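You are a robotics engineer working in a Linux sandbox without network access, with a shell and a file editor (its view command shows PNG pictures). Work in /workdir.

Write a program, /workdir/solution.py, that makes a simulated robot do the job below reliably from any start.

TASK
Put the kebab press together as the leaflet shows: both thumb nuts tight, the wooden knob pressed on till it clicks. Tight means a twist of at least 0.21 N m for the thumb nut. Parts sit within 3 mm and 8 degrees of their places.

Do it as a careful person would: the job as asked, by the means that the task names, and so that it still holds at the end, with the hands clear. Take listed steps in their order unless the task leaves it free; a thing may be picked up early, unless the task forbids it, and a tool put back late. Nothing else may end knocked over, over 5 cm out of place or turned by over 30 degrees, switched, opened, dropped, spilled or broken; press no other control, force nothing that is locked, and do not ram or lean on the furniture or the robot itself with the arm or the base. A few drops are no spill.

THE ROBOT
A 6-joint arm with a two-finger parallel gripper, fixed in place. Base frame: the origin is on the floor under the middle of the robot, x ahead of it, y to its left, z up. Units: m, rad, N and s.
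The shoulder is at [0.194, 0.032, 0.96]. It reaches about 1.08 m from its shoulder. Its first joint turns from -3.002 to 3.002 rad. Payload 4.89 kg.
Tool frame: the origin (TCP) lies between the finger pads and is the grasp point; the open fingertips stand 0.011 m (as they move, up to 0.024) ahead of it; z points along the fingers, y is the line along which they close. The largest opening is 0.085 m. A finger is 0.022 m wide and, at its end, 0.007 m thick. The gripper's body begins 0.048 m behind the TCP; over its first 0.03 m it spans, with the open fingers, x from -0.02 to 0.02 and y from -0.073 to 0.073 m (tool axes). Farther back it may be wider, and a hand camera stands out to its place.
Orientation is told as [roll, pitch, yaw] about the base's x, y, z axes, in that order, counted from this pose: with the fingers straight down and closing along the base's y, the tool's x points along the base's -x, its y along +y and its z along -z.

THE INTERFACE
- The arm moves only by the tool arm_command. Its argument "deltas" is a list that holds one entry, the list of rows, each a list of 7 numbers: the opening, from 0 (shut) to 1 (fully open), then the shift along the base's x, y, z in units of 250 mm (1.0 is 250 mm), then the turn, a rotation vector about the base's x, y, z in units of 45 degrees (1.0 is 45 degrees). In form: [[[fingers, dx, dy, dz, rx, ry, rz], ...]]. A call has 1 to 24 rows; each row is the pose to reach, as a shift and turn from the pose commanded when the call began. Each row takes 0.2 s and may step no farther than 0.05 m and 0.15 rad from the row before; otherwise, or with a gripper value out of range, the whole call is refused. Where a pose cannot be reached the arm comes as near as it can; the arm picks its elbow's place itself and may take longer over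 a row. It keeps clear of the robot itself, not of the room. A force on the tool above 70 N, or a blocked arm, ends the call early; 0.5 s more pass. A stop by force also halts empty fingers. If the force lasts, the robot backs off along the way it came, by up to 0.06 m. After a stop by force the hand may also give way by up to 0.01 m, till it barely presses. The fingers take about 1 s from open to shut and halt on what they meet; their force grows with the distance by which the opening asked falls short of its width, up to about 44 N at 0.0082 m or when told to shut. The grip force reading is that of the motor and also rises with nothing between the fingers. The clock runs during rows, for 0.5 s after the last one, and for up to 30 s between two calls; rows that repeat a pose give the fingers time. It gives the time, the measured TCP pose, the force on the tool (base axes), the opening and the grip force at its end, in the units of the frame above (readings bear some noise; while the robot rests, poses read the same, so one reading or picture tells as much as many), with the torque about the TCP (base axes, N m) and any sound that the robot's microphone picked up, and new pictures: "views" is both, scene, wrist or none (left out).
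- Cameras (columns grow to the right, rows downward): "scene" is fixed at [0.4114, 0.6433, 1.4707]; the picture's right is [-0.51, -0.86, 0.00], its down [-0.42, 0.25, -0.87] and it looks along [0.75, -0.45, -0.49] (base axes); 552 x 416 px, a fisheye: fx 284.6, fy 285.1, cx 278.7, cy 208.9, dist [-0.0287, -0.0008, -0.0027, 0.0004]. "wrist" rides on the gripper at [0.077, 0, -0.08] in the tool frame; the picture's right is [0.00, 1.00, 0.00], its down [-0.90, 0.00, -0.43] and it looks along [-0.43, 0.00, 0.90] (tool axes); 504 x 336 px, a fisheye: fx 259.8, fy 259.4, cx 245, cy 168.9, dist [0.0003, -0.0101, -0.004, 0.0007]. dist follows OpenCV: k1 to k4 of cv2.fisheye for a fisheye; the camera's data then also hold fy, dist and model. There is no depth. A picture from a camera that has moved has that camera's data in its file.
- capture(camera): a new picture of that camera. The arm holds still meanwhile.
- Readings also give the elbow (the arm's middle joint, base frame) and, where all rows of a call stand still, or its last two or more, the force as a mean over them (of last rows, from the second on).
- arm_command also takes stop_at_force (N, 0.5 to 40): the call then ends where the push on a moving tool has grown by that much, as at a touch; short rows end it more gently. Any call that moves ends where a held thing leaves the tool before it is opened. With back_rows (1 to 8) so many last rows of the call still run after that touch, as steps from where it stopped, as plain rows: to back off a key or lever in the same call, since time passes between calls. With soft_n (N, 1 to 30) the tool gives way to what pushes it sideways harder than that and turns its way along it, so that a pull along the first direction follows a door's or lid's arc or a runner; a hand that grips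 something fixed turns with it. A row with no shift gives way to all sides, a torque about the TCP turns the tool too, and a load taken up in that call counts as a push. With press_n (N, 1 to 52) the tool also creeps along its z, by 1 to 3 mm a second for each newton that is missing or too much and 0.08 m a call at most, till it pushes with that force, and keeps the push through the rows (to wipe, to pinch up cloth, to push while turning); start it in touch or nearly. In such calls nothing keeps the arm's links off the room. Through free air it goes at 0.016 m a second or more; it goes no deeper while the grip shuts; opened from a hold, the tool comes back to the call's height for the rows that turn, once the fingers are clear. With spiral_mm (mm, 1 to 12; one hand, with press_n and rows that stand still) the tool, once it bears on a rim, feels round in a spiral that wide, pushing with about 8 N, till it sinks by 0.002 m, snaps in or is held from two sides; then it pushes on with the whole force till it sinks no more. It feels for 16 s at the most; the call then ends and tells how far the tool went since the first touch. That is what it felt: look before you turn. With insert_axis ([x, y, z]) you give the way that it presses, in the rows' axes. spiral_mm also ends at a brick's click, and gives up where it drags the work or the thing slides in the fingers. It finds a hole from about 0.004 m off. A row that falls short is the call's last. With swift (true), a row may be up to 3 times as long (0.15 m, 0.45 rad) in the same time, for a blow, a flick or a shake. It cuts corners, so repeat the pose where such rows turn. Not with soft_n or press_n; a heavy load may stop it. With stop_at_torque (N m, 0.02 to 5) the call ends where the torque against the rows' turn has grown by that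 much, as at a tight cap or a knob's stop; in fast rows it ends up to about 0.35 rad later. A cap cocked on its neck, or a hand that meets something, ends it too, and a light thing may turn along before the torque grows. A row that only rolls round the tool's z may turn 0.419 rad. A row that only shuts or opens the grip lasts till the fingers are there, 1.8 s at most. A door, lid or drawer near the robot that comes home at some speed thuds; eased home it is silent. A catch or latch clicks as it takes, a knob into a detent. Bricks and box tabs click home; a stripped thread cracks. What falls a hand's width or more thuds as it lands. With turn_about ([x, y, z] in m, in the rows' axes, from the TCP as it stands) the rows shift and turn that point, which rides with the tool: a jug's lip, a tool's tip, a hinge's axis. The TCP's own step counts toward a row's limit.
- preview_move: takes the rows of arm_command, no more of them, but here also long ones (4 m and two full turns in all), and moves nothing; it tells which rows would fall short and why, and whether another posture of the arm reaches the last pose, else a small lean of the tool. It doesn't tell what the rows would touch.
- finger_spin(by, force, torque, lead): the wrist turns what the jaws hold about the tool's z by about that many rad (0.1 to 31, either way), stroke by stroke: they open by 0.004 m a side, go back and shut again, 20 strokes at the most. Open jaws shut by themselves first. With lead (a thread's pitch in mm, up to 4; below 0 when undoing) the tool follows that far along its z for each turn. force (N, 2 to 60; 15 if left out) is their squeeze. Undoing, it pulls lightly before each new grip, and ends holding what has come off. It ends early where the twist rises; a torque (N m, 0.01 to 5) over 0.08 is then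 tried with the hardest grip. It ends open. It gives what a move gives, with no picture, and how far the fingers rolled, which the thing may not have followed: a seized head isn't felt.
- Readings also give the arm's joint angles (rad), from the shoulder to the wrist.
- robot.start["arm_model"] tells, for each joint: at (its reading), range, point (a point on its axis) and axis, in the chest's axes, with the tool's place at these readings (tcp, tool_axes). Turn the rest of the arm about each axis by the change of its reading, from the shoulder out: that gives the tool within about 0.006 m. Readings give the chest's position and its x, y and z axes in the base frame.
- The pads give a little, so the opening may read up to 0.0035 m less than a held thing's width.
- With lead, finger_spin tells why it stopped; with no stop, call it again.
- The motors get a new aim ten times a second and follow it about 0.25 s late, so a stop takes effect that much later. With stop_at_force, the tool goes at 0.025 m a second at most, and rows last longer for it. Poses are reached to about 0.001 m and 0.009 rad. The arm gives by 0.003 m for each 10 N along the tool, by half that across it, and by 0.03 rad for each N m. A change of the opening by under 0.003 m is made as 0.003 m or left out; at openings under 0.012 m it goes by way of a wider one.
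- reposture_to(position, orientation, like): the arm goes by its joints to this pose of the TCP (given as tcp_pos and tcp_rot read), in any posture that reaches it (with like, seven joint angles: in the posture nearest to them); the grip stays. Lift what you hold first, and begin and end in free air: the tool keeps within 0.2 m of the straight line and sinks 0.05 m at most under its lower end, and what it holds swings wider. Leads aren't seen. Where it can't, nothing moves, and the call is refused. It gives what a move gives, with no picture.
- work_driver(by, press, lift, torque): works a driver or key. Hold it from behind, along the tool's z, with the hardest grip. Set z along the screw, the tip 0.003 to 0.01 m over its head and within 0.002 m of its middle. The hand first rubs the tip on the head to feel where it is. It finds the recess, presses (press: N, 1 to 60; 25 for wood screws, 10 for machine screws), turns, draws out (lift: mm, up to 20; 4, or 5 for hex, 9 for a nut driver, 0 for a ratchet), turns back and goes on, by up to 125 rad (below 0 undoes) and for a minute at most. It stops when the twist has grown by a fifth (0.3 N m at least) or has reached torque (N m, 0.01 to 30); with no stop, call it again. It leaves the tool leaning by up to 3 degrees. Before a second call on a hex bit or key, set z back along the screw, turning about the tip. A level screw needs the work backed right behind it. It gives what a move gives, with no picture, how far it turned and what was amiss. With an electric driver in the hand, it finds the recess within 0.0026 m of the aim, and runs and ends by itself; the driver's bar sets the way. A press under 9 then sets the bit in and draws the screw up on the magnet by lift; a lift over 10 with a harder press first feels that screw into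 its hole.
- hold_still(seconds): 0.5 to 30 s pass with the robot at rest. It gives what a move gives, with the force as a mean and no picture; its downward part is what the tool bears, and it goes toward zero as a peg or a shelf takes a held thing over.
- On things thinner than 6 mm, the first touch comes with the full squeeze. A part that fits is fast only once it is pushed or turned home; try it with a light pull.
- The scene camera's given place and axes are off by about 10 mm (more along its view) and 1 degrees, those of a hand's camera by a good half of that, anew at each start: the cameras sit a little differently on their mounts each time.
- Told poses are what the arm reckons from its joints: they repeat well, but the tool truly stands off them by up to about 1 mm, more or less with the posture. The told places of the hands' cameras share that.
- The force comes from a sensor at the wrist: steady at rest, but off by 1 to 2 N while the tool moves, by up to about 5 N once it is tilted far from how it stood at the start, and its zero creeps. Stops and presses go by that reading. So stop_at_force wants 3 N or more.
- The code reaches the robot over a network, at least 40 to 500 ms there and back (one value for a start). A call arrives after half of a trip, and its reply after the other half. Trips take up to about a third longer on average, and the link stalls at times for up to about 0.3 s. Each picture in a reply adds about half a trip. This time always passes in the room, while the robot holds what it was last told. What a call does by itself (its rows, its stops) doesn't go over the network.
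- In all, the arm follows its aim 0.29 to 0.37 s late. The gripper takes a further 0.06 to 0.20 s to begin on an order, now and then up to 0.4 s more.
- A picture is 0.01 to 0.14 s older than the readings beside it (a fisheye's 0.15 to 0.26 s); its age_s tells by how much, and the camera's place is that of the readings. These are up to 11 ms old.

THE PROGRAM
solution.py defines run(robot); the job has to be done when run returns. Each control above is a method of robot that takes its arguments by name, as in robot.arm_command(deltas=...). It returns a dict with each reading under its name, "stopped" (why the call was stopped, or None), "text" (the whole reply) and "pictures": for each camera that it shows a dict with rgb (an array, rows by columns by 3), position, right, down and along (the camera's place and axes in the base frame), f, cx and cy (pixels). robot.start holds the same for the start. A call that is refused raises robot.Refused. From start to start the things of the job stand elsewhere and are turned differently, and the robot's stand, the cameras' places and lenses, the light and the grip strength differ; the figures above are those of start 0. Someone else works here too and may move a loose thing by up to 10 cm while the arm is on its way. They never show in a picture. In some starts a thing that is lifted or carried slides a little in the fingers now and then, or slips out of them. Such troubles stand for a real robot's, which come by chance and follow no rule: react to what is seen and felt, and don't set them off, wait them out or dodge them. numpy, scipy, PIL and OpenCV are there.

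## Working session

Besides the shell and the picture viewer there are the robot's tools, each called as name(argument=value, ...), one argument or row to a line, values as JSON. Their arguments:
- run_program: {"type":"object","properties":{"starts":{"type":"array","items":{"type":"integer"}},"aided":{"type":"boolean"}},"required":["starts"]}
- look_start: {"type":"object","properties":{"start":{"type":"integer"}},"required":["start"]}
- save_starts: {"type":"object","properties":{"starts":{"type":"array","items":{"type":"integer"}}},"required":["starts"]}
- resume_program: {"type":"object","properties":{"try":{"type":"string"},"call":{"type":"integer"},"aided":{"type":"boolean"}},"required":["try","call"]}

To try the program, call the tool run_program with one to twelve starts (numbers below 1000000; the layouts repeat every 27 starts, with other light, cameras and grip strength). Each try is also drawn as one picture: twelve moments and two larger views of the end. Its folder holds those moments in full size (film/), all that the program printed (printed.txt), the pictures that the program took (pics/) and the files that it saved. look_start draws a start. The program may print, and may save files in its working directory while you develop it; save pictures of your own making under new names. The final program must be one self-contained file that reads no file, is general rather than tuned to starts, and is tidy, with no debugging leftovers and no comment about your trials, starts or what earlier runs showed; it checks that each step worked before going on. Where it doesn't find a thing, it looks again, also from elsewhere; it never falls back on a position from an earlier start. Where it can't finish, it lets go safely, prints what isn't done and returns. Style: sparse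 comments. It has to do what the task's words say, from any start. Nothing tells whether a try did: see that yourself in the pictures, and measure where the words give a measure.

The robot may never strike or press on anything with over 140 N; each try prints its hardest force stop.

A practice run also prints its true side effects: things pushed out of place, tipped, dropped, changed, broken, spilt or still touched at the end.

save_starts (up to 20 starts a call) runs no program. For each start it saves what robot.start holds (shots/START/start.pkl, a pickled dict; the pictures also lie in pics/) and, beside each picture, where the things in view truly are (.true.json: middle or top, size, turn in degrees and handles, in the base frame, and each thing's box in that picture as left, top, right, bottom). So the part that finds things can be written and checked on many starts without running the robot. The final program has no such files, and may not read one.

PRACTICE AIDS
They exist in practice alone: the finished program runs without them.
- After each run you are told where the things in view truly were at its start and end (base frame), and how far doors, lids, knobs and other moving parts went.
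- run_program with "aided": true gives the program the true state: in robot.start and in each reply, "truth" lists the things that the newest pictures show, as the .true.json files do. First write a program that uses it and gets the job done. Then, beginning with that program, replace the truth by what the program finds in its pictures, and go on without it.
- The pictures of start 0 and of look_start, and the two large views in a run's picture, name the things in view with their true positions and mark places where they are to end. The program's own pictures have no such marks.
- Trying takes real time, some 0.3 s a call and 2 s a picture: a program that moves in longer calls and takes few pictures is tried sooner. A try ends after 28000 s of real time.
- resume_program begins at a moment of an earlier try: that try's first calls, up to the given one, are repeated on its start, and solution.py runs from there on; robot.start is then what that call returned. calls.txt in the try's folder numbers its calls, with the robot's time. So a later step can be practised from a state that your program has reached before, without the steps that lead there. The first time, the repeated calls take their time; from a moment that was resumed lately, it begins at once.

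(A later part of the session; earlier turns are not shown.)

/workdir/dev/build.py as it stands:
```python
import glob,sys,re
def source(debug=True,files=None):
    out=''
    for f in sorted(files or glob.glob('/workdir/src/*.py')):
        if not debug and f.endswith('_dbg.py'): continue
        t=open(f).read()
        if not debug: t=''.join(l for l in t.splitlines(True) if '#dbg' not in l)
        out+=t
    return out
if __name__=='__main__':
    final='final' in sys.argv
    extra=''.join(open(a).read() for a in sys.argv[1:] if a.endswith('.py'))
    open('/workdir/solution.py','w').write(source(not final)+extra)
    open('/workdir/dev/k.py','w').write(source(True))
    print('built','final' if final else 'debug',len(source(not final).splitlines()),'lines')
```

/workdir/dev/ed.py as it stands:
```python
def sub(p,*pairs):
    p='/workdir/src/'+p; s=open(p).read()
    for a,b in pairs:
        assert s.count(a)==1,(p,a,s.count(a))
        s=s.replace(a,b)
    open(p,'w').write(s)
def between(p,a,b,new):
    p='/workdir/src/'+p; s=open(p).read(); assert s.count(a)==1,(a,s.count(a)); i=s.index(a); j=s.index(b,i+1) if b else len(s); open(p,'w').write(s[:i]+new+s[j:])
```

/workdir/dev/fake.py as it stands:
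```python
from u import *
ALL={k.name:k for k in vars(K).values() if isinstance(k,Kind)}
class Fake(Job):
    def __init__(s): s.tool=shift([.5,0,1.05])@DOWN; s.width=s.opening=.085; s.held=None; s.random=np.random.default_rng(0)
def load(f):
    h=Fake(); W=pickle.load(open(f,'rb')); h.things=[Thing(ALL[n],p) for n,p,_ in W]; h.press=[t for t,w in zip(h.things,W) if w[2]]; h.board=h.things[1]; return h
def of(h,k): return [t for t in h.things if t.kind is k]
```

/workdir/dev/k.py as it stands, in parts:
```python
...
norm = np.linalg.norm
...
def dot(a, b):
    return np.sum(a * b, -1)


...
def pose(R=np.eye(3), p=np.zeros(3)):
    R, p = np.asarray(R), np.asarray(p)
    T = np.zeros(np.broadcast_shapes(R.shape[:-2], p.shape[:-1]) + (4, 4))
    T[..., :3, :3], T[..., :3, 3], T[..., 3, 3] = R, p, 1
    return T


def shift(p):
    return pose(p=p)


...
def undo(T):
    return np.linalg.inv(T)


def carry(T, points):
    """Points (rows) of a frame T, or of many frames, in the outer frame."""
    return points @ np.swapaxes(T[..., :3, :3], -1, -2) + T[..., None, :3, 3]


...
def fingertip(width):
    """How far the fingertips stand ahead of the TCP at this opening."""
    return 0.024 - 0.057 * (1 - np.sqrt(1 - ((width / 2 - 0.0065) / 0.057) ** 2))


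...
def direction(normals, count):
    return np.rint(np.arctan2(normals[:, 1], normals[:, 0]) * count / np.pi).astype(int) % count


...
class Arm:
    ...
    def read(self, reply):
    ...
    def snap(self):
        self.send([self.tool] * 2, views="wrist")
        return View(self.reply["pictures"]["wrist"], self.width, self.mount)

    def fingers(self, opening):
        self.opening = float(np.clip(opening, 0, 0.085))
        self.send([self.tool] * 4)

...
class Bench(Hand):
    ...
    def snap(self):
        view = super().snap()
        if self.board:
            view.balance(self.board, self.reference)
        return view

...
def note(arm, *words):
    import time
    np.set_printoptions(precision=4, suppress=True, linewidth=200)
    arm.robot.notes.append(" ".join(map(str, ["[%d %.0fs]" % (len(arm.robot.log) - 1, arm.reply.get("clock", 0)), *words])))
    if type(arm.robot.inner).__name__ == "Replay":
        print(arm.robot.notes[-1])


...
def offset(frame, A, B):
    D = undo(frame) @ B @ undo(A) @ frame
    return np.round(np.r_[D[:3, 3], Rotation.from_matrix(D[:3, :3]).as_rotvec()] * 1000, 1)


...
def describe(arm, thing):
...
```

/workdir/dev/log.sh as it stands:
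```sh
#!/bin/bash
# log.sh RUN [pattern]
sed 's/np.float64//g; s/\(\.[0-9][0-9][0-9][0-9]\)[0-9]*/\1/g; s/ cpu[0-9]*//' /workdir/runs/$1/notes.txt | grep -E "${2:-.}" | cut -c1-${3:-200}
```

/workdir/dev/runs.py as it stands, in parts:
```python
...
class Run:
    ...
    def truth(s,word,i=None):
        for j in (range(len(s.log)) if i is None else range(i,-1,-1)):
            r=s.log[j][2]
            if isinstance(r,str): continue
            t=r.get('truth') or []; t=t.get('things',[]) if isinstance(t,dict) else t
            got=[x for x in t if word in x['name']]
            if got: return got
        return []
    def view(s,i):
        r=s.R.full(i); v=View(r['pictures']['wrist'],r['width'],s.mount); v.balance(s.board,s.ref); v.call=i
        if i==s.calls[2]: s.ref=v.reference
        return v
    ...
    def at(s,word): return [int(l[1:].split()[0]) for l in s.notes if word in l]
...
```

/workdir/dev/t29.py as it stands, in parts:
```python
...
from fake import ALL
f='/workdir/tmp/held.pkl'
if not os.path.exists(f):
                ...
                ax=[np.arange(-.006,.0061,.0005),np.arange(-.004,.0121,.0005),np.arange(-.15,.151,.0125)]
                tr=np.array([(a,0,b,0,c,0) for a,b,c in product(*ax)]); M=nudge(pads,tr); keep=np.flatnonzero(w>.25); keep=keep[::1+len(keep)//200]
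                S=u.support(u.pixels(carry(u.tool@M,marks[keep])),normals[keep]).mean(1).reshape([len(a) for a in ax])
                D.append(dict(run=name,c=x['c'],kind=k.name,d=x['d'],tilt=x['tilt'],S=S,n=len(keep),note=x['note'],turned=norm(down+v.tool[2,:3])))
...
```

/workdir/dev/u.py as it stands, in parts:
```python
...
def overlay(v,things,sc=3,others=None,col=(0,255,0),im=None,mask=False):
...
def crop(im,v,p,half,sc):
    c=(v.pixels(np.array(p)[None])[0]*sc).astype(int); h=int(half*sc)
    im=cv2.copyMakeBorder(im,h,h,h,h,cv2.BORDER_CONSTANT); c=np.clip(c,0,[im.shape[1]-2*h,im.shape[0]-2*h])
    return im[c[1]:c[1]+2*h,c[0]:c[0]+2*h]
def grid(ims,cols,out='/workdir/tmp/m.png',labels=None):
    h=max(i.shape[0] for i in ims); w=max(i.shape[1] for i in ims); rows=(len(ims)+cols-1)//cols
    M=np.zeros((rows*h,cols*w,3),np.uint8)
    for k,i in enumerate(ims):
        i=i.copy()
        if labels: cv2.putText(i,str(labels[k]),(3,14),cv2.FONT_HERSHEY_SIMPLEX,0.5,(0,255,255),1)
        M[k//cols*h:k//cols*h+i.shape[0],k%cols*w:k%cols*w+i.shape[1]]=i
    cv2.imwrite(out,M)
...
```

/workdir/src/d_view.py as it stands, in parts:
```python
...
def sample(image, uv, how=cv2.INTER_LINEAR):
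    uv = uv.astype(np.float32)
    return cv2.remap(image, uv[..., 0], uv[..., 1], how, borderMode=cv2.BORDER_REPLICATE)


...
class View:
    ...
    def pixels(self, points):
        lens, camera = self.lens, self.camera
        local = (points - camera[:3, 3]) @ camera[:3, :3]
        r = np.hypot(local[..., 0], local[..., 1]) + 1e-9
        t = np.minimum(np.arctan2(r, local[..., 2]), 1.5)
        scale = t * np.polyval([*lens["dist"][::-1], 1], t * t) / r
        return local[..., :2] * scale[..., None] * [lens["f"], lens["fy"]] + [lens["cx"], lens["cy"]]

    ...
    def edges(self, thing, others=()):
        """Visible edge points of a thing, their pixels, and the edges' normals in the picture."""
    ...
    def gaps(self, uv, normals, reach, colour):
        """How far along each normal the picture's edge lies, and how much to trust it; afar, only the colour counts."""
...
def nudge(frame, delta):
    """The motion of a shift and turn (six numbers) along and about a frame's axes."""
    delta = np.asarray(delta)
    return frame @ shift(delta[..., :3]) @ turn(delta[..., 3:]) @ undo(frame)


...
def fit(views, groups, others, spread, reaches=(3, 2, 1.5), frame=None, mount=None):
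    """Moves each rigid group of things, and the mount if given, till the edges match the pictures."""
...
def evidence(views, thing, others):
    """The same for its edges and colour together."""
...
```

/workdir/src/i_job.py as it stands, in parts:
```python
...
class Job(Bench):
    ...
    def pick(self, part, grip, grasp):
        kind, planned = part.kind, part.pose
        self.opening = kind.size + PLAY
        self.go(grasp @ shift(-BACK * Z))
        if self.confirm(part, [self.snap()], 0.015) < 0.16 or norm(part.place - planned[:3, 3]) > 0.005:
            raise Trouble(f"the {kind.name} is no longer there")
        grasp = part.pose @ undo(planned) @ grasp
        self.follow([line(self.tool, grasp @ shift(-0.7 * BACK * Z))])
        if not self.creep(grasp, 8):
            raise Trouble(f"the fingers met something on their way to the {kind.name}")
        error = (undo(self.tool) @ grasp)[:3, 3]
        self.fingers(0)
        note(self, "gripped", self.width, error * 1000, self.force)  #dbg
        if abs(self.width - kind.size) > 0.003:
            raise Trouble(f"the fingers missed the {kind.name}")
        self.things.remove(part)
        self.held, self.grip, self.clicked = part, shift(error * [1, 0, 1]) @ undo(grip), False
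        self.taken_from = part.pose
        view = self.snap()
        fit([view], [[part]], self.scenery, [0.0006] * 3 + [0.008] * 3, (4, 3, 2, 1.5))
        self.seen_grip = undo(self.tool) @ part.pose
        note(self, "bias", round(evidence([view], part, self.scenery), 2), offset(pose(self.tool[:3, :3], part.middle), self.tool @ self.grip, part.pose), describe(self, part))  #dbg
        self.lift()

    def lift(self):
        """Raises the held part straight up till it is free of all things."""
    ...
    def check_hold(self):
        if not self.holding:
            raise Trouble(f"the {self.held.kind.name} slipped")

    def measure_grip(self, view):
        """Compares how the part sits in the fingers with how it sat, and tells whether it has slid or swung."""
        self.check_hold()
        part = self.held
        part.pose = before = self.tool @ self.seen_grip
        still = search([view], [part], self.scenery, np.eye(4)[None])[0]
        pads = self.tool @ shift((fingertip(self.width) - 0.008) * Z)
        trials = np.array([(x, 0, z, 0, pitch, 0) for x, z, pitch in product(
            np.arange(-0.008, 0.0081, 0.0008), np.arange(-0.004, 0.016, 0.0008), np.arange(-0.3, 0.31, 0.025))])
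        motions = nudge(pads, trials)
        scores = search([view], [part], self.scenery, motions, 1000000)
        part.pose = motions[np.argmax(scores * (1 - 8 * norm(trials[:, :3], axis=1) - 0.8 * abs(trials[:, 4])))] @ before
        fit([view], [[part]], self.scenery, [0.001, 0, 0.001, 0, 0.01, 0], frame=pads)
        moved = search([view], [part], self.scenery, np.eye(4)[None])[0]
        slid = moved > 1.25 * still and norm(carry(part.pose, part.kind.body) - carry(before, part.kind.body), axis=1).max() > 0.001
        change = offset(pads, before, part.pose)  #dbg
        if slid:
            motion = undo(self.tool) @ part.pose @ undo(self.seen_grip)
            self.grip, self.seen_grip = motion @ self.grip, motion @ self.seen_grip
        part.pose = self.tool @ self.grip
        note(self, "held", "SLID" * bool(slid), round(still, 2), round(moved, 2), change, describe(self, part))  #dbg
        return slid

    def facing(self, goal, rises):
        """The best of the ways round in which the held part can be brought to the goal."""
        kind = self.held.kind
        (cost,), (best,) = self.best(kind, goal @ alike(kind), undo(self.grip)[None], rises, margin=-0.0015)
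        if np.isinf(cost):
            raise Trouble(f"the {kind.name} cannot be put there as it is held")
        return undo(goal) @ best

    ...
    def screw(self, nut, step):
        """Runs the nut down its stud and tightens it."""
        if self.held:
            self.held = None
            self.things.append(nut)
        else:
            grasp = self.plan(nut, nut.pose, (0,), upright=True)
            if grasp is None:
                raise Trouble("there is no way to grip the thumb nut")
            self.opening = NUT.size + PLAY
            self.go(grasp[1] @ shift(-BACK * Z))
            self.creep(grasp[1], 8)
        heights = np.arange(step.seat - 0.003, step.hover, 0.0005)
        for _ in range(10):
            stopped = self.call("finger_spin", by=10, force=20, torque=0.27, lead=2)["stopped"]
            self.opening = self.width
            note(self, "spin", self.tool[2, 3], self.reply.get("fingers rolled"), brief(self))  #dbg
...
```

```bash
cd /workdir/dev && export OMP_NUM_THREADS=1 OPENBLAS_NUM_THREADS=1 && python3 - <<'E'
s=open('t29.py').read()
s=s.replace("normals[keep]).mean(1).reshape([len(a) for a in ax])","normals[keep]); b=direction(normals[keep],4); W=1/(np.bincount(b)[b]+5); S=(S@W/W.sum()).reshape([len(a) for a in ax])").replace('held.pkl','held2.pkl').replace("keep[::1+len(keep)//200]","keep[::1+len(keep)//400]")
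open('t30.py','w').write(s)
E
time python3 t30.py $(cd ../runs; ls -d 026_* 027_* 017_*) 2>&1 | cut -c1-170; python3 - <<'E'
from runs import *
r=Run('027_start16'); cs=[c for c in r.calls if 168<c<=176][-2:]
grid([crop(overlay(r.view(c),[],4),r.view(c),carry(r.view(c).tool,np.array([[0,0,.05]]))[0],90,4) for c in cs],2,labels=cs)
E
```

```text
026_12 234 barrel 239 true z 6.0 still 0.26 free 0.49 [-0.5  5.5  0. ] prior 0.47 [-0.5  5.5  0. ] SLID 
026_12 374 knob 162 true z 2.1 still 0.38 free 0.39 [-0.5  0.  12.5] prior 0.38 [-0.5  0.  12.5]  turned
026_26 41 dish 255 true z 0.7 still 0.42 free 0.51 [-0.5  2.   0. ] prior 0.50 [0.  1.5 0. ]  
027_1 63 dish 311 true z 2.5 still 0.34 free 0.59 [  0.    3.5 -12.5] prior 0.57 [  0.    3.5 -12.5] SLID 
027_15 157 yoke 175 true z 3.7 still 0.20 free 0.56 [0.  3.5 0. ] prior 0.54 [0.  3.5 0. ] SLID 
027_16 38 dish 260 true z 2.3 still 0.14 free 0.31 [ -0.5   3.  -12.5] prior 0.29 [-0.5  3.   0. ] SLID 
027_16 176 piston 247 true z 4.8 still 0.34 free 0.53 [0.  4.5 0. ] prior 0.51 [0.  4.5 0. ] SLID 
027_26 41 dish 248 true z 0.9 still 0.47 free 0.55 [  0.    1.5 -12.5] prior 0.54 [  0.    1.5 -12.5]  
120
real	0m57.037s
user	0m45.929s
sys	0m10.897s
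```

View /workdir/tmp/m.png

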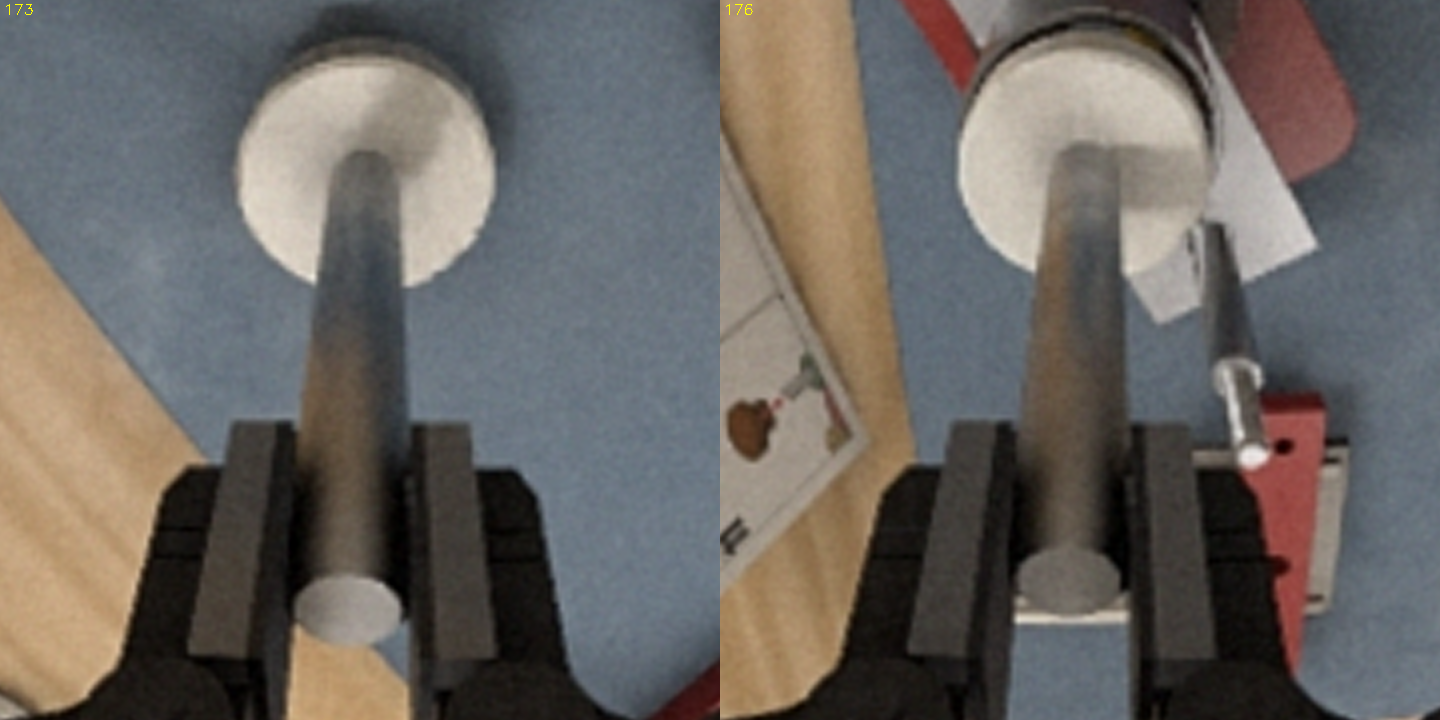

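```bash
cd /workdir/dev && export OMP_NUM_THREADS=1 OPENBLAS_NUM_THREADS=1 && cat > e.py <<'E'
from ed import *
sub('i_job.py',('''        view = self.snap()
        fit([view], [[part]], self.scenery, [0.0006] * 3 + [0.008] * 3, (4, 3, 2, 1.5))
        self.seen_grip = undo(self.tool) @ part.pose
        note(self, "bias", round(evidence([view], part, self.scenery), 2), offset(pose(self.tool[:3, :3], part.middle), self.tool @ self.grip, part.pose), describe(self, part))  #dbg
        self.lift()
''','''        self.mark_grip(self.snap())
        self.lift()
'''))
between('i_job.py','    def measure_grip(self, view):','    def facing(','''    def mark_grip(self, view):
        """Remembers where the held part's edges show."""
        part = self.held
        fit([view], [[part]], self.scenery, [0.0006] * 3 + [0.008] * 3, (4, 3, 2, 1.5))
        note(self, "bias", round(evidence([view], part, self.scenery), 2), offset(pose(self.tool[:3, :3], part.middle), self.tool @ self.grip, part.pose), describe(self, part))  #dbg
        points, uv, normals = view.edges(part, self.scenery)
        slopes = dot(view.slopes(points), normals[:, None])
        points += slopes * (view.gaps(uv, normals, 2.5, part.kind.colour)[0] / dot(slopes, slopes))[:, None]
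        sharp = np.flatnonzero(view.support(view.pixels(points), normals) > 0.25)[::1 + len(points) // 500]
        part.pose = self.tool @ self.grip
        self.marks = carry(undo(part.pose), points[sharp]), normals[sharp]

    def measure_grip(self, view):
        """Finds those edges again, and tells whether the part has slid or swung in the fingers."""
        self.check_hold()
        (points, normals), pads = self.marks, shift((fingertip(self.width) - 0.008) * Z)
        bins = direction(normals, 4)
        weights = 1 / (np.bincount(bins)[bins] + 5)

        def scores(moves):
            support = view.support(view.pixels(carry(self.tool @ nudge(pads, moves) @ self.grip, points)), normals)
            return support @ weights * (1 - 12 * norm(moves[:, :3], axis=1) - abs(moves[:, 4]))

        best = np.zeros(6)
        for size, ranges in ((1, ((-10, 11), (-5, 20), (-12, 13))), (0.25, [(-4, 5)] * 3)):
            ticks = np.array([(x, 0, z, 0, pitch, 0) for x, z, pitch in product(*(range(*ends) for ends in ranges))])
            moves = best + size * ticks * np.repeat([0.0008, 0.025], 3)
            best = moves[scores(moves).argmax()]
        still, moved = scores(np.array([0 * best, best]))
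        if slid := moved > 1.12 * still:
            self.grip = nudge(pads, best) @ self.grip
            self.held.pose = self.tool @ self.grip
        note(self, "held", "SLID" * bool(slid), round(still / weights.sum(), 2), round(moved / weights.sum(), 2), best * 1000, describe(self, self.held))  #dbg
        return slid

''')
sub('d_view.py',('''    uv = uv.astype(np.float32)
    return cv2.remap(''','''    if not uv.size:
        return np.zeros(uv.shape[:-1] + image.shape[2:], image.dtype)
    uv = uv.astype(np.float32)
    return cv2.remap('''))
E
python3 e.py; python3 - <<'E'
from runs import *
r=Run('027_start3'); print(r.truth('thumb nut',len(r.log)-1)); print(r.log[-1][2].keys())
for c in r.at('] spin')[:6]: print(r.log[c][2]['text'][:900].replace('\n',' | ')); print()
E
ls ../runs/027_start3
```

```text
[{'name': 'thumb nut', 'centre': [0.705, -0.078, 0.937], 'size': [0.03, 0.03, 0.016], 'yaw': 175.0, 'tilt': 0, 'foot_top_z': [0.929, 0.945]}, {'name': 'thumb nut', 'centre': [0.705, -0.222, 0.937], 'size': [0.03, 0.03, 0.016], 'yaw': -156.0, 'tilt': 0, 'foot_top_z': [0.929, 0.945]}]
dict_keys(['stopped', 'text', 'clock', 'tcp_pos', 'tcp_rot', 'force', 'mean force', 'moment', 'width', 'grasp_force', 'joint angles', 'elbow', "joints allow a turn about the tool's z of", 'chest position', 'chest axes', 'truth', 'pictures'])
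clock: 633.9 | tcp_pos: [0.7052, -0.222, 0.9654] | tcp_rot: [-0.003, 0.002, -2.412] | force: [0.6, -0.7, -0.4] | mean force: [0.48, -0.46, -0.53] | moment: [0.1, 0.08, 0.0] | width: 0.0445 | grasp_force: 0.0 | joint angles: [-0.531, 0.487, 0.0, 1.414, 1.899, 1.567, 1.881] | elbow: [0.2352, -0.0951, 1.3351] | chest position: [-0.0001, -0.0001, 0.96] | chest axes: [[1.0, 0.0, 0.0], [0.0, 1.0, 0.0], [0.0, 0.0, 1.0]] | fingers rolled: 10.001 | strokes: 4

clock: 677.5 | tcp_pos: [0.7053, -0.2222, 0.9638] | tcp_rot: [-0.01, -0.003, -2.995] | force: [0.8, -0.9, -0.7] | mean force: [0.68, -0.68, -0.64] | moment: [0.13, 0.1, 0.01] | width: 0.0445 | grasp_force: 0.1 | joint angles: [-0.532, 0.492, 0.0, 1.412, 1.894, 1.564, 2.463] | elbow: [0.2359, -0.0961, 1.3351] | chest position: [-0.0001, -0.0001, 0.96] | chest axes: [[1.0, 0.0, 0.0], [0.0, 1.0, 0.0], [0.0, 0.0, 1.0]] | fingers rolled: 10.001 | strokes: 4

clock: 731.7 | tcp_pos: [0.7052, -0.2219, 0.962] | tcp_rot: [-0.003, 0.002, -0.417] | force: [0.5, -0.7, -1.0] | mean force: [0.12, -0.79, -0.84] | moment: [0.11, 0.06, -0.01] | width: 0.0445 | grasp_force: 0.1 | joint angles: [-0.527, 0.49, 0.0, 1.421, 1.908, 1.574, -0.11] | elbow: [0.236, -0.0949, 1.335] | chest position: [-0.0001, -0.0001, 0.96] | chest axes: [[1.0, 0.0, 0.0], [0.0, 1.0, 0.0], [0.0, 0.0, 1.0]] | fingers rolled: 10.001 | strokes: 5

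clock: 776.7 | tcp_pos: [0.7053, -0.2219, 0.9602] | tcp_rot: [-0.005, -0.005, -0.991] | force: [0.2, -1.0, -0.6] | mean force: [0.53, -0.83, -0.4] | moment: [0.15, 0.03, 0.0] | width: 0.0445 | grasp_force: 0.0 | joint angles: [-0.527, 0.49, 0.0, 1.426, 1.92, 1.576, 0.464] | elbow: [0.236, -0.095, 1.3351] | chest position: [-0.0001, -0.0001, 0.96] | chest axes: [[1.0, 0.0, 0.0], [0.0, 1.0, 0.0], [0.0, 0.0, 1.0]] | fingers rolled: 10.001 | strokes: 5

clock: 805.3 | tcp_pos: [0.7054, -0.222, 0.9588] | tcp_rot: [0.002, -0.005, -0.358] | force: [0.6, -0.4, -1.3] | mean force: [0.4, -0.4, -1.09] | moment: [0.06, 0.09, -0.01] | width: 0.0445 | grasp_force: 0.1 | joint angles: [-0.531, 0.49, 0.0, 1.433, 1.927, 1.569, -0.171] | elbow: [0.236, -0.095, 1.3352] | chest position: [-0.0001, -0.0001, 0.96] | chest axes: [[1.0, 0.0, 0.0], [0.0, 1.0, 0.0], [0.0, 0.0, 1.0]] | fingers rolled: 2.478 | strokes: 4 | stopped: the twist at the wrist rose to the torque asked for

clock: 885.4 | tcp_pos: [0.7048, -0.0779, 0.9623] | tcp_rot: [0.023, -0.026, -0.84] | force: [0.4, -0.3, -0.4] | mean force: [0.37, -0.21, -0.54] | moment: [0.05, 0.05, -0.01] | width: 0.0445 | grasp_force: 0.1 | joint angles: [-0.33, 0.4, 0.0, 1.566, 1.998, 1.564, 0.51] | elbow: [0.219, -0.047, 1.351] | chest position: [-0.0001, -0.0001, 0.96] | chest axes: [[1.0, 0.0, 0.0], [0.0, 1.0, 0.0], [0.0, 0.0, 1.0]] | fingers rolled: 10.001 | strokes: 5

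calls.txt
film
film.png
log.json
notes.txt
pics
printed.txt
solution.py
```

```bash
cd /workdir/dev && for s in 3 9 20; do ./log.sh 027_start$s "torque asked" 200 | cut -c1-40; done; sed -n '1,3p' ../runs/027_start3/calls.txt | cut -c1-200; grep -n "finger_spin" ../runs/027_start3/calls.txt | cut -c1-120 | head -6; cat > ../solution.py <<'E'
import numpy as np
def run(robot):
    def nut(r):
        t=r.get('truth') or []; t=t.get('things',[]) if isinstance(t,dict) else t
        t=[x for x in t if x['name']=='thumb nut']
        return t and min(t,key=lambda x:np.linalg.norm(np.subtract(x['centre'],r['tcp_pos'])))['yaw']
    r=robot.arm_command(deltas=[[[0,0,0,0,0,0,0]]*6],views='wrist'); m0=r['moment'][2]; out=[(m0,nut(r),r['width'])]
    for i in range(10):
        r=robot.arm_command(deltas=[[[0,0,0,0,0,0,-0.014/(np.pi/4)]]*3],views='wrist')
        out.append((r['moment'][2],nut(r),r['tcp_rot'][2]))
    print(out)
E
```

```text
[246 805s] spin 0.9588 2.478 F[0.6, -0.4
[275 1026s] spin 0.9588 8.151 F[1.4, -1.
[238 816s] spin 0.9591 2.112 F[0.7, 0.7,
[298 1166s] spin 0.9602 1.396 F[0.7, 0.9
[237 807s] spin 0.9591 1.065 F[0.3, -0.8
[266 1027s] spin 0.9584 7.854 F[0.4, 0.3
1 3.1 s arm_command
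2 4.3 s arm_command
3 8.4 s arm_command
234:234 633.9 s finger_spin
237:237 677.5 s finger_spin
240:240 731.7 s finger_spin
243:243 776.7 s finger_spin
246:246 805.3 s finger_spin
266:266 885.4 s finger_spin
```

resume_program(
  try="027_start3",
  call=246,
  aided=true,
)

```text
start 3: the program ran to its end; ended at 822 s after 11 calls; force stops 0; side effects: press nut1 is still touched; picture: runs/028_start3/film.png
truly, at the start (base frame, m): press stand middle [0.705, -0.15, 0.849], turned -90.0 degrees; steel dish middle [0.53, -0.174, 0.764], turned 95.0 degrees; black spacer middle [0.55, -0.055, 0.781], turned -69.0 degrees; black spacer middle [0.886, -0.082, 0.753], turned 85.0 degrees; wide yoke middle [0.775, 0.11, 0.772], turned -90.0 degrees; brass nozzle middle [0.575, -0.31, 0.78], turned -90.0 degrees; steel barrel middle [0.822, -0.247, 0.789], turned -173.0 degrees; white piston middle [0.641, -0.388, 0.814], turned 161.0 degrees; red crossbar middle [0.68, 0.11, 0.773], turned -90.0 degrees; green collar middle [0.59, 0.029, 0.76], turned 85.0 degrees; thumb nut middle [0.6, -0.494, 0.76], turned -170.0 degrees; thumb nut middle [0.673, -0.32, 0.76], turned 125.0 degrees; wooden knob middle [0.55, -0.566, 0.77], turned 103.0 degrees; white plate rest middle [0.73, 0.11, 0.759], turned -90.0 degrees
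truly, at the end (base frame, m): press stand middle [0.705, -0.15, 0.849], turned -90.0 degrees; steel dish middle [0.706, -0.15, 0.782], turned 108.0 degrees; black spacer middle [0.705, -0.078, 0.799], turned -71.0 degrees; black spacer middle [0.705, -0.222, 0.799], turned 116.0 degrees; wide yoke middle [0.705, -0.15, 0.834], turned -90.0 degrees; steel barrel middle [0.706, -0.15, 0.877], turned -173.0 degrees; white piston middle [0.705, -0.15, 0.914], turned 176.0 degrees; red crossbar middle [0.705, -0.15, 0.922], turned -90.0 degrees; green collar middle [0.59, 0.029, 0.76], turned 85.0 degrees; thumb nut middle [0.6, -0.494, 0.76], turned -170.0 degrees; thumb nut middle [0.705, -0.222, 0.937], turned -158.0 degrees; wooden knob middle [0.55, -0.566, 0.77], turned 102.0 degrees; blue prep board middle [0.675, -0.15, 0.746], turned -90.0 degrees; white nozzle holder middle [0.575, -0.31, 0.765], turned -90.0 degrees; leaflet middle [1.039, -0.108, 0.873], turned -100.0 degrees; white plate rest middle [0.73, 0.11, 0.759], turned -90.0 degrees
[(-0.05, -157.0, 0.0293), (0.21, -157.0, -0.365), (0.17, -157.0, -0.375), (0.35, -157.0, -0.387), (0.46, -157.0, -0.405), (0.46, -157.0, -0.415), (0.39, -157.0, -0.43), (0.51, -158.0, -0.443), (0.46, -158.0, -0.457), (0.46, -158.0, -0.471), (0.59, -158.0, -0.485)]
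```

resume_program(
  try="027_start9",
  call=238,
  aided=true,
)

```text
start 9: the program ran to its end; ended at 834 s after 11 calls; force stops 0; side effects: press nut1 is still touched; picture: runs/029_start9/film.png
truly, at the start (base frame, m): press stand middle [0.868, -0.235, 0.849], turned -73.0 degrees; steel dish middle [0.704, -0.214, 0.764], turned -173.0 degrees; black spacer middle [0.646, -0.006, 0.781], turned -147.0 degrees; black spacer middle [0.677, -0.088, 0.781], turned -13.0 degrees; wide yoke middle [0.875, 0.068, 0.772], turned -90.0 degrees; brass nozzle middle [0.675, -0.352, 0.78], turned -90.0 degrees; steel barrel middle [0.794, -0.435, 0.789], turned -163.0 degrees; white piston middle [0.837, -0.539, 0.814], turned -115.0 degrees; red crossbar middle [0.78, 0.068, 0.773], turned -90.0 degrees; green collar middle [0.594, -0.168, 0.755], turned -18.0 degrees; thumb nut middle [0.661, -0.518, 0.76], turned -77.0 degrees; thumb nut middle [0.726, -0.512, 0.76], turned -68.0 degrees; wooden knob middle [0.702, -0.611, 0.77], turned 134.0 degrees; blue prep board middle [0.775, -0.192, 0.746], turned -90.0 degrees; white nozzle holder middle [0.675, -0.352, 0.765], turned -90.0 degrees
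truly, at the end (base frame, m): press stand middle [0.851, -0.238, 0.849], turned -84.0 degrees; steel dish middle [0.852, -0.238, 0.782], turned 102.0 degrees; black spacer middle [0.859, -0.31, 0.799], turned -158.0 degrees; wide yoke middle [0.851, -0.239, 0.834], turned -84.0 degrees; steel barrel middle [0.851, -0.239, 0.877], turned -143.0 degrees; white piston middle [0.851, -0.238, 0.914], turned -94.0 degrees; red crossbar middle [0.852, -0.239, 0.922], turned -84.0 degrees; green collar middle [0.594, -0.168, 0.755], turned -17.0 degrees; thumb nut middle [0.661, -0.518, 0.76], turned -77.0 degrees; thumb nut middle [0.844, -0.167, 0.937], turned 42.0 degrees; wooden knob middle [0.702, -0.611, 0.77], turned 134.0 degrees; blue prep board middle [0.775, -0.192, 0.746], turned -90.0 degrees; leaflet middle [1.117, -0.18, 0.873], turned -86.0 degrees; white plate rest middle [0.83, 0.068, 0.759], turned -90.0 degrees; white nozzle holder middle [0.675, -0.352, 0.765], turned -90.0 degrees
[(0.09, 44.0, 0.0291), (0.22, 44.0, -0.008), (0.25, 44.0, -0.019), (0.34, 44.0, -0.03), (0.36, 44.0, -0.042), (0.38, 43.0, -0.058), (0.45, 43.0, -0.068), (0.51, 43.0, -0.082), (0.39, 43.0, -0.098), (0.49, 42.0, -0.108), (0.36, 42.0, -0.122)]
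```

```bash
cd /workdir && export OMP_NUM_THREADS=1 OPENBLAS_NUM_THREADS=1 && python3 dev/build.py && rm -rf tmp/src_030 && cp -r src tmp/src_030
```

```text
built debug 1712 lines
```

run_program(
  starts=[54,56,58,59,60,61,62,64,65],
  aided=true,
)

```text
start 54: the program ran to its end; ended at 1076 s after 312 calls; force stops 0; side effects: none; picture: runs/030_start54/film.png
truly, at the start (base frame, m): press stand middle [0.753, -0.302, 0.849], turned -90.0 degrees; steel dish middle [0.611, -0.302, 0.764], turned -90.0 degrees; black spacer middle [0.634, -0.131, 0.781], turned 136.0 degrees; black spacer middle [0.585, -0.136, 0.781], turned 95.0 degrees; wide yoke middle [0.822, -0.041, 0.772], turned -90.0 degrees; brass nozzle middle [0.623, -0.462, 0.78], turned -90.0 degrees; steel barrel middle [0.717, -0.473, 0.789], turned -156.0 degrees; white piston middle [0.843, -0.559, 0.814], turned 100.0 degrees; red crossbar middle [0.727, -0.042, 0.773], turned -90.0 degrees; green collar middle [0.741, -0.169, 0.76], turned -160.0 degrees; thumb nut middle [0.877, -0.363, 0.76], turned 124.0 degrees; thumb nut middle [0.886, -0.479, 0.76], turned 50.0 degrees; wooden knob middle [0.573, -0.595, 0.77], turned 101.0 degrees; white plate rest middle [0.777, -0.041, 0.759], turned -90.0 degrees
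truly, at the end (base frame, m): press stand middle [0.753, -0.302, 0.849], turned -90.0 degrees; steel dish middle [0.754, -0.301, 0.782], turned -77.0 degrees; black spacer middle [0.753, -0.373, 0.799], turned 119.0 degrees; black spacer middle [0.753, -0.229, 0.799], turned 83.0 degrees; wide yoke middle [0.752, -0.302, 0.834], turned -90.0 degrees; steel barrel middle [0.752, -0.301, 0.877], turned -142.0 degrees; white piston middle [0.753, -0.301, 0.914], turned 119.0 degrees; red crossbar middle [0.754, -0.301, 0.922], turned -90.0 degrees; green collar middle [0.753, -0.301, 0.937], turned -177.0 degrees; thumb nut middle [0.753, -0.374, 0.937], turned -157.0 degrees; thumb nut middle [0.752, -0.23, 0.937], turned -157.0 degrees; wooden knob middle [0.753, -0.301, 0.983], turned 131.0 degrees; blue prep board middle [0.723, -0.302, 0.746], turned -90.0 degrees; white nozzle holder middle [0.623, -0.462, 0.765], turned -90.0 degrees; leaflet middle [1.061, -0.227, 0.873], turned -91.0 degrees

start 56: the program ran to its end; ended at 1033 s after 288 calls; force stops 0; side effects: none; picture: runs/030_start56/film.png
truly, at the start (base frame, m): press stand middle [0.728, -0.28, 0.849], turned 106.0 degrees; steel dish middle [0.532, -0.158, 0.764], turned 101.0 degrees; black spacer middle [0.628, -0.104, 0.781], turned 27.0 degrees; black spacer middle [0.735, -0.067, 0.781], turned 143.0 degrees; wide yoke middle [0.917, -0.109, 0.772], turned -136.0 degrees; brass nozzle middle [0.476, -0.259, 0.78], turned -136.0 degrees; steel barrel middle [0.63, -0.468, 0.789], turned -174.0 degrees; white piston middle [0.522, -0.524, 0.814], turned 55.0 degrees; red crossbar middle [0.85, -0.041, 0.773], turned -136.0 degrees; green collar middle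 [0.835, 0.15, 0.76], turned 57.0 degrees; thumb nut middle [0.398, -0.363, 0.76], turned 168.0 degrees; thumb nut middle [0.504, -0.341, 0.76], turned -126.0 degrees; wooden knob middle [0.322, -0.416, 0.77], turned 146.0 degrees; white nozzle holder middle [0.476, -0.259, 0.765], turned -136.0 degrees; blue prep board middle [0.661, -0.219, 0.746], turned -136.0 degrees
truly, at the end (base frame, m): press stand middle [0.728, -0.281, 0.849], turned 106.0 degrees; steel dish middle [0.727, -0.28, 0.782], turned 119.0 degrees; black spacer middle [0.708, -0.212, 0.799], turned 28.0 degrees; wide yoke middle [0.728, -0.28, 0.834], turned -73.0 degrees; steel barrel middle [0.728, -0.28, 0.877], turned -157.0 degrees; white piston middle [0.728, -0.281, 0.914], turned 87.0 degrees; red crossbar middle [0.727, -0.28, 0.922], turned 106.0 degrees; green collar middle [0.728, -0.28, 0.937], turned -3.0 degrees; thumb nut middle [0.748, -0.35, 0.937], turned 12.0 degrees; thumb nut middle [0.707, -0.211, 0.937], turned 119.0 degrees; wooden knob middle [0.728, -0.281, 0.983], turned -167.0 degrees; leaflet middle [0.927, -0.443, 0.873], turned -130.0 degrees; blue prep board middle [0.661, -0.219, 0.746], turned -136.0 degrees

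start 58: the program ran to its end; ended at 1051 s after 303 calls; force stops 0; side effects: none; picture: runs/030_start58/film.png
truly, at the start (base frame, m): press stand middle [0.812, -0.26, 0.849], turned -151.0 degrees; steel dish middle [0.583, -0.24, 0.764], turned 114.0 degrees; black spacer middle [0.564, -0.008, 0.781], turned -62.0 degrees; black spacer middle [0.673, 0.106, 0.781], turned -17.0 degrees; wide yoke middle [0.823, 0.004, 0.772], turned -90.0 degrees; brass nozzle middle [0.619, -0.414, 0.78], turned -90.0 degrees; steel barrel middle [0.727, -0.437, 0.789], turned -113.0 degrees; white piston middle [0.861, -0.407, 0.814], turned 108.0 degrees; red crossbar middle [0.728, 0.005, 0.773], turned -90.0 degrees; green collar middle [0.562, -0.063, 0.76], turned 155.0 degrees; thumb nut middle [0.607, -0.565, 0.76], turned 7.0 degrees; thumb nut middle [0.727, -0.583, 0.76], turned 144.0 degrees; wooden knob middle [0.751, -0.669, 0.77], turned -27.0 degrees; white nozzle holder middle [0.619, -0.414, 0.765], turned -90.0 degrees
truly, at the end (base frame, m): press stand middle [0.813, -0.26, 0.849], turned -151.0 degrees; steel dish middle [0.812, -0.26, 0.782], turned 114.0 degrees; black spacer middle [0.75, -0.294, 0.799], turned -88.0 degrees; wide yoke middle [0.812, -0.259, 0.834], turned -151.0 degrees; steel barrel middle [0.813, -0.259, 0.877], turned -99.0 degrees; white piston middle [0.813, -0.259, 0.914], turned 108.0 degrees; red crossbar middle [0.813, -0.259, 0.922], turned -151.0 degrees; green collar middle [0.813, -0.259, 0.937], turned 113.0 degrees; thumb nut middle [0.876, -0.225, 0.937], turned -144.0 degrees; thumb nut middle [0.749, -0.294, 0.937], turned 110.0 degrees; wooden knob middle [0.813, -0.259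, 0.983], turned 2.0 degrees; blue prep board middle [0.721, -0.255, 0.746], turned -90.0 degrees; leaflet middle [1.088, -0.265, 0.873], turned -92.0 degrees; white nozzle holder middle [0.619, -0.414, 0.765], turned -90.0 degrees

start 59: the program ran to its end; ended at 1301 s after 345 calls; force stops 0; side effects: none; picture: runs/030_start59/film.png
truly, at the start (base frame, m): press stand middle [0.763, -0.132, 0.849], turned 80.0 degrees; steel dish middle [0.617, -0.116, 0.764], turned -90.0 degrees; black spacer middle [0.606, 0.207, 0.781], turned 161.0 degrees; black spacer middle [0.574, -0.008, 0.781], turned -116.0 degrees; wide yoke middle [0.831, 0.143, 0.772], turned -90.0 degrees; brass nozzle middle [0.628, -0.276, 0.78], turned -90.0 degrees; steel barrel middle [0.805, -0.305, 0.789], turned 95.0 degrees; white piston middle [0.791, -0.429, 0.814], turned 2.0 degrees; red crossbar middle [0.736, 0.143, 0.773], turned -90.0 degrees; green collar middle [0.671, 0.178, 0.76], turned 171.0 degrees; thumb nut middle [0.652, -0.342, 0.76], turned -132.0 degrees; thumb nut middle [0.642, -0.406, 0.76], turned -105.0 degrees; wooden knob middle [0.625, -0.526, 0.77], turned -150.0 degrees; white plate rest middle [0.786, 0.143, 0.759], turned -90.0 degrees; blue prep board middle [0.729, -0.117, 0.746], turned -90.0 degrees
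truly, at the end (base frame, m): press stand middle [0.763, -0.132, 0.849], turned 80.0 degrees; steel dish middle [0.763, -0.13, 0.782], turned -82.0 degrees; black spacer middle [0.775, -0.06, 0.799], turned 164.0 degrees; black spacer middle [0.752, -0.202, 0.799], turned -139.0 degrees; wide yoke middle [0.763, -0.131, 0.834], turned -99.0 degrees; steel barrel middle [0.763, -0.13, 0.877], turned 101.0 degrees; white piston middle [0.763, -0.131, 0.914], turned 21.0 degrees; red crossbar middle [0.763, -0.131, 0.922], turned -99.0 degrees; green collar middle [0.763, -0.131, 0.937], turned 146.0 degrees; thumb nut middle [0.751, -0.203, 0.937], turned -28.0 degrees; thumb nut middle [0.775, -0.061, 0.937], turned 101.0 degrees; wooden knob middle [0.763, -0.131, 0.983], turned -132.0 degrees; blue prep board middle [0.729, -0.116, 0.746], turned -90.0 degrees; white nozzle holder middle [0.628, -0.276, 0.765], turned -90.0 degrees; leaflet middle [1.084, -0.07, 0.873], turned -85.0 degrees
Mishap: the knob is no longer there.

start 60: the program ran to its end; ended at 1068 s after 291 calls; force stops 0; side effects: none; picture: runs/030_start60/film.png
truly, at the start (base frame, m): press stand middle [0.708, -0.2, 0.849], turned -89.0 degrees; steel dish middle [0.549, -0.244, 0.764], turned 31.0 degrees; black spacer middle [0.578, -0.142, 0.781], turned -178.0 degrees; black spacer middle [0.506, 0.137, 0.781], turned 80.0 degrees; wide yoke middle [0.775, 0.061, 0.772], turned -89.0 degrees; brass nozzle middle [0.579, -0.361, 0.78], turned -89.0 degrees; steel barrel middle [0.83, -0.333, 0.789], turned -65.0 degrees; white piston middle [0.618, -0.507, 0.814], turned -150.0 degrees; red crossbar middle [0.68, 0.06, 0.773], turned -89.0 degrees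; green collar middle [0.764, -0.062, 0.76], turned -22.0 degrees; thumb nut middle [0.825, -0.417, 0.76], turned 46.0 degrees; thumb nut middle [0.688, -0.509, 0.76], turned -44.0 degrees; wooden knob middle [0.773, -0.557, 0.77], turned -166.0 degrees; blue prep board middle [0.678, -0.2, 0.746], turned -89.0 degrees; white plate rest middle [0.73, 0.06, 0.759], turned -89.0 degrees; white nozzle holder middle [0.579, -0.361, 0.765], turned -89.0 degrees
truly, at the end (base frame, m): press stand middle [0.708, -0.2, 0.849], turned -89.0 degrees; steel dish middle [0.707, -0.201, 0.782], turned 42.0 degrees; black spacer middle [0.709, -0.272, 0.799], turned 168.0 degrees; black spacer middle [0.707, -0.128, 0.799], turned 43.0 degrees; wide yoke middle [0.708, -0.199, 0.834], turned -90.0 degrees; steel barrel middle [0.707, -0.2, 0.877], turned -64.0 degrees; white piston middle [0.708, -0.2, 0.914], turned -120.0 degrees; red crossbar middle [0.707, -0.2, 0.922], turned -90.0 degrees; green collar middle [0.708, -0.199, 0.937], turned -37.0 degrees; thumb nut middle [0.708, -0.272, 0.937], turned -26.0 degrees; thumb nut middle [0.707, -0.128, 0.937], turned 162.0 degrees; wooden knob middle [0.708, -0.2, 0.983], turned -151.0 degrees; blue prep board middle [0.678, -0.2, 0.746], turned -89.0 degrees; white nozzle holder middle [0.579, -0.361, 0.765], turned -89.0 degrees; leaflet middle [1.029, -0.202, 0.873], turned -88.0 degrees

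start 61: the program ran to its end; ended at 1223 s after 369 calls; force stops 0; side effects: none; picture: runs/030_start61/film.png
truly, at the start (base frame, m): press stand middle [0.762, -0.304, 0.849], turned -93.0 degrees; steel dish middle [0.589, -0.315, 0.764], turned 160.0 degrees; black spacer middle [0.893, -0.23, 0.781], turned -6.0 degrees; black spacer middle [0.71, -0.164, 0.781], turned 41.0 degrees; wide yoke middle [0.846, -0.048, 0.772], turned -93.0 degrees; brass nozzle middle [0.624, -0.457, 0.78], turned -93.0 degrees; steel barrel middle [0.721, -0.502, 0.789], turned 113.0 degrees; white piston middle [0.882, -0.409, 0.814], turned 84.0 degrees; red crossbar middle [0.751, -0.043, 0.773], turned -93.0 degrees; green collar middle [0.601, 0.002, 0.76], turned -116.0 degrees; thumb nut middle [0.669, -0.574, 0.76], turned -138.0 degrees; thumb nut middle [0.851, -0.54, 0.76], turned -32.0 degrees; wooden knob middle [0.633, -0.692, 0.77], turned -29.0 degrees
truly, at the end (base frame, m): press stand middle [0.762, -0.304, 0.849], turned -93.0 degrees; steel dish middle [0.761, -0.303, 0.782], turned 177.0 degrees; black spacer middle [0.759, -0.376, 0.799], turned -24.0 degrees; black spacer middle [0.766, -0.232, 0.799], turned 40.0 degrees; wide yoke middle [0.762, -0.304, 0.834], turned -93.0 degrees; steel barrel middle [0.762, -0.304, 0.877], turned 129.0 degrees; white piston middle [0.762, -0.304, 0.914], turned 84.0 degrees; red crossbar middle [0.762, -0.303, 0.922], turned -93.0 degrees; green collar middle [0.762, -0.303, 0.937], turned -124.0 degrees; thumb nut middle [0.759, -0.376, 0.937], turned 100.0 degrees; thumb nut middle [0.766, -0.232, 0.937], turned 173.0 degrees; wooden knob middle [0.762, -0.304, 0.983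], turned 8.0 degrees; blue prep board middle [0.732, -0.302, 0.746], turned -93.0 degrees; white nozzle holder middle [0.624, -0.457, 0.765], turned -93.0 degrees; leaflet middle [1.088, -0.288, 0.873], turned -78.0 degrees
Mishap: the arm was stopped in row 13: the held thing left the tool.

start 62: the program ran to its end; ended at 1036 s after 302 calls; force stops 0; side effects: none; picture: runs/030_start62/film.png
truly, at the start (base frame, m): press stand middle [0.559, 0.404, 0.849], turned -103.0 degrees; steel dish middle [0.415, 0.276, 0.764], turned -44.0 degrees; black spacer middle [0.264, 0.384, 0.781], turned 115.0 degrees; black spacer middle [0.358, 0.363, 0.781], turned 103.0 degrees; wide yoke middle [0.393, 0.631, 0.772], turned -46.0 degrees; brass nozzle middle [0.54, 0.19, 0.78], turned -46.0 degrees; steel barrel middle [0.599, 0.115, 0.789], turned -157.0 degrees; white piston middle [0.703, 0.183, 0.814], turned 133.0 degrees; red crossbar middle [0.324, 0.565, 0.773], turned -46.0 degrees; green collar middle [0.247, 0.53, 0.76], turned 64.0 degrees; thumb nut middle [0.728, 0.252, 0.76], turned 154.0 degrees; thumb nut middle [0.696, 0.089, 0.76], turned -126.0 degrees; wooden knob middle [0.784, 0.122, 0.77], turned -29.0 degrees; white plate rest middle [0.36, 0.6, 0.759], turned -46.0 degrees; blue prep board middle [0.501, 0.374, 0.746], turned -46.0 degrees
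truly, at the end (base frame, m): press stand middle [0.559, 0.404, 0.849], turned -103.0 degrees; steel dish middle [0.56, 0.402, 0.782], turned 11.0 degrees; black spacer middle [0.543, 0.333, 0.799], turned 105.0 degrees; wide yoke middle [0.559, 0.403, 0.834], turned -103.0 degrees; steel barrel middle [0.56, 0.403, 0.877], turned -125.0 degrees; white piston middle [0.56, 0.402, 0.914], turned 151.0 degrees; red crossbar middle [0.56, 0.403, 0.922], turned -103.0 degrees; green collar middle [0.56, 0.403, 0.937], turned 37.0 degrees; thumb nut middle [0.543, 0.333, 0.937], turned -51.0 degrees; thumb nut middle [0.575, 0.474, 0.937], turned 94.0 degrees; wooden knob middle [0.56, 0.402, 0.983], turned 2.0 degrees; blue prep board middle [0.501, 0.374, 0.746], turned -46.0 degrees; leaflet middle [0.73, 0.637, 0.873], turned -54.0 degrees; white nozzle holder middle [0.54, 0.189, 0.765], turned -46.0 degrees

start 64: the program ran to its end; ended at 1133 s after 317 calls; force stops 0; side effects: none; picture: runs/030_start64/film.png
truly, at the start (base frame, m): press stand middle [0.752, -0.278, 0.849], turned -98.0 degrees; steel dish middle [0.532, -0.294, 0.764], turned -25.0 degrees; black spacer middle [0.625, -0.105, 0.781], turned 127.0 degrees; black spacer middle [0.601, -0.031, 0.781], turned -176.0 degrees; wide yoke middle [0.775, 0.01, 0.772], turned -90.0 degrees; brass nozzle middle [0.575, -0.41, 0.78], turned -90.0 degrees; steel barrel middle [0.643, -0.55, 0.789], turned -18.0 degrees; white piston middle [0.777, -0.53, 0.814], turned -94.0 degrees; red crossbar middle [0.68, 0.01, 0.773], turned -90.0 degrees; green collar middle [0.859, 0.066, 0.754], turned 159.0 degrees; thumb nut middle [0.726, -0.459, 0.76], turned 23.0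 degrees; thumb nut middle [0.831, -0.44, 0.76], turned -165.0 degrees; wooden knob middle [0.788, -0.617, 0.77], turned -23.0 degrees; white nozzle holder middle [0.575, -0.41, 0.765], turned -90.0 degrees; blue prep board middle [0.675, -0.25, 0.746], turned -90.0 degrees
truly, at the end (base frame, m): press stand middle [0.752, -0.278, 0.849], turned -98.0 degrees; steel dish middle [0.753, -0.279, 0.782], turned -7.0 degrees; black spacer middle [0.742, -0.349, 0.799], turned 124.0 degrees; wide yoke middle [0.752, -0.277, 0.834], turned -98.0 degrees; steel barrel middle [0.753, -0.278, 0.877], turned 3.0 degrees; white piston middle [0.753, -0.278, 0.914], turned -82.0 degrees; red crossbar middle [0.753, -0.278, 0.922], turned -98.0 degrees; green collar middle [0.753, -0.278, 0.937], turned 81.0 degrees; thumb nut middle [0.742, -0.349, 0.937], turned 122.0 degrees; thumb nut middle [0.762, -0.206, 0.937], turned 84.0 degrees; wooden knob middle [0.753, -0.278, 0.983], turned 0.0 degrees; blue prep board middle [0.675, -0.25, 0.746], turned -90.0 degrees; leaflet middle [1.023, -0.229, 0.873], turned -99.0 degrees; white nozzle holder middle [0.575, -0.41, 0.765], turned -90.0 degrees

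start 65: the program ran to its end; ended at 1369 s after 405 calls; force stops 0; side effects: none; picture: runs/030_start65/film.png
truly, at the start (base frame, m): press stand middle [0.705, -0.25, 0.849], turned -90.0 degrees; steel dish middle [0.563, -0.25, 0.764], turned -90.0 degrees; black spacer middle [0.597, -0.106, 0.781], turned -63.0 degrees; black spacer middle [0.784, -0.107, 0.781], turned 10.0 degrees; wide yoke middle [0.775, 0.01, 0.772], turned -90.0 degrees; brass nozzle middle [0.575, -0.41, 0.78], turned -90.0 degrees; steel barrel middle [0.836, -0.323, 0.789], turned 36.0 degrees; white piston middle [0.6, -0.563, 0.814], turned -20.0 degrees; red crossbar middle [0.68, 0.01, 0.773], turned -90.0 degrees; green collar middle [0.614, 0.092, 0.76], turned 172.0 degrees; thumb nut middle [0.814, -0.571, 0.76], turned 156.0 degrees; thumb nut middle [0.665, -0.415, 0.76], turned 176.0 degrees; wooden knob middle [0.745, -0.634, 0.77], turned -169.0 degrees
truly, at the end (base frame, m): press stand middle [0.705, -0.25, 0.849], turned -90.0 degrees; steel dish middle [0.704, -0.25, 0.782], turned -75.0 degrees; black spacer middle [0.705, -0.177, 0.799], turned -55.0 degrees; black spacer middle [0.705, -0.322, 0.799], turned 5.0 degrees; wide yoke middle [0.705, -0.25, 0.834], turned -90.0 degrees; steel barrel middle [0.704, -0.249, 0.877], turned 36.0 degrees; white piston middle [0.704, -0.25, 0.914], turned 13.0 degrees; red crossbar middle [0.704, -0.25, 0.922], turned -90.0 degrees; green collar middle [0.704, -0.25, 0.937], turned 152.0 degrees; thumb nut middle [0.705, -0.178, 0.937], turned -6.0 degrees; thumb nut middle [0.705, -0.322, 0.937], turned -79.0 degrees; wooden knob middle [0.704, -0.25, 0.983], turned -154.0 degrees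; blue prep board middle [0.675, -0.25, 0.746], turned -90.0 degrees; white nozzle holder middle [0.575, -0.41, 0.765], turned -90.0 degrees
Mishap: the yoke slipped.
Mishap: the arm was stopped in row 6: the held thing left the tool.
Mishap: the arm was stopped in row 1: the held thing left the tool.
```

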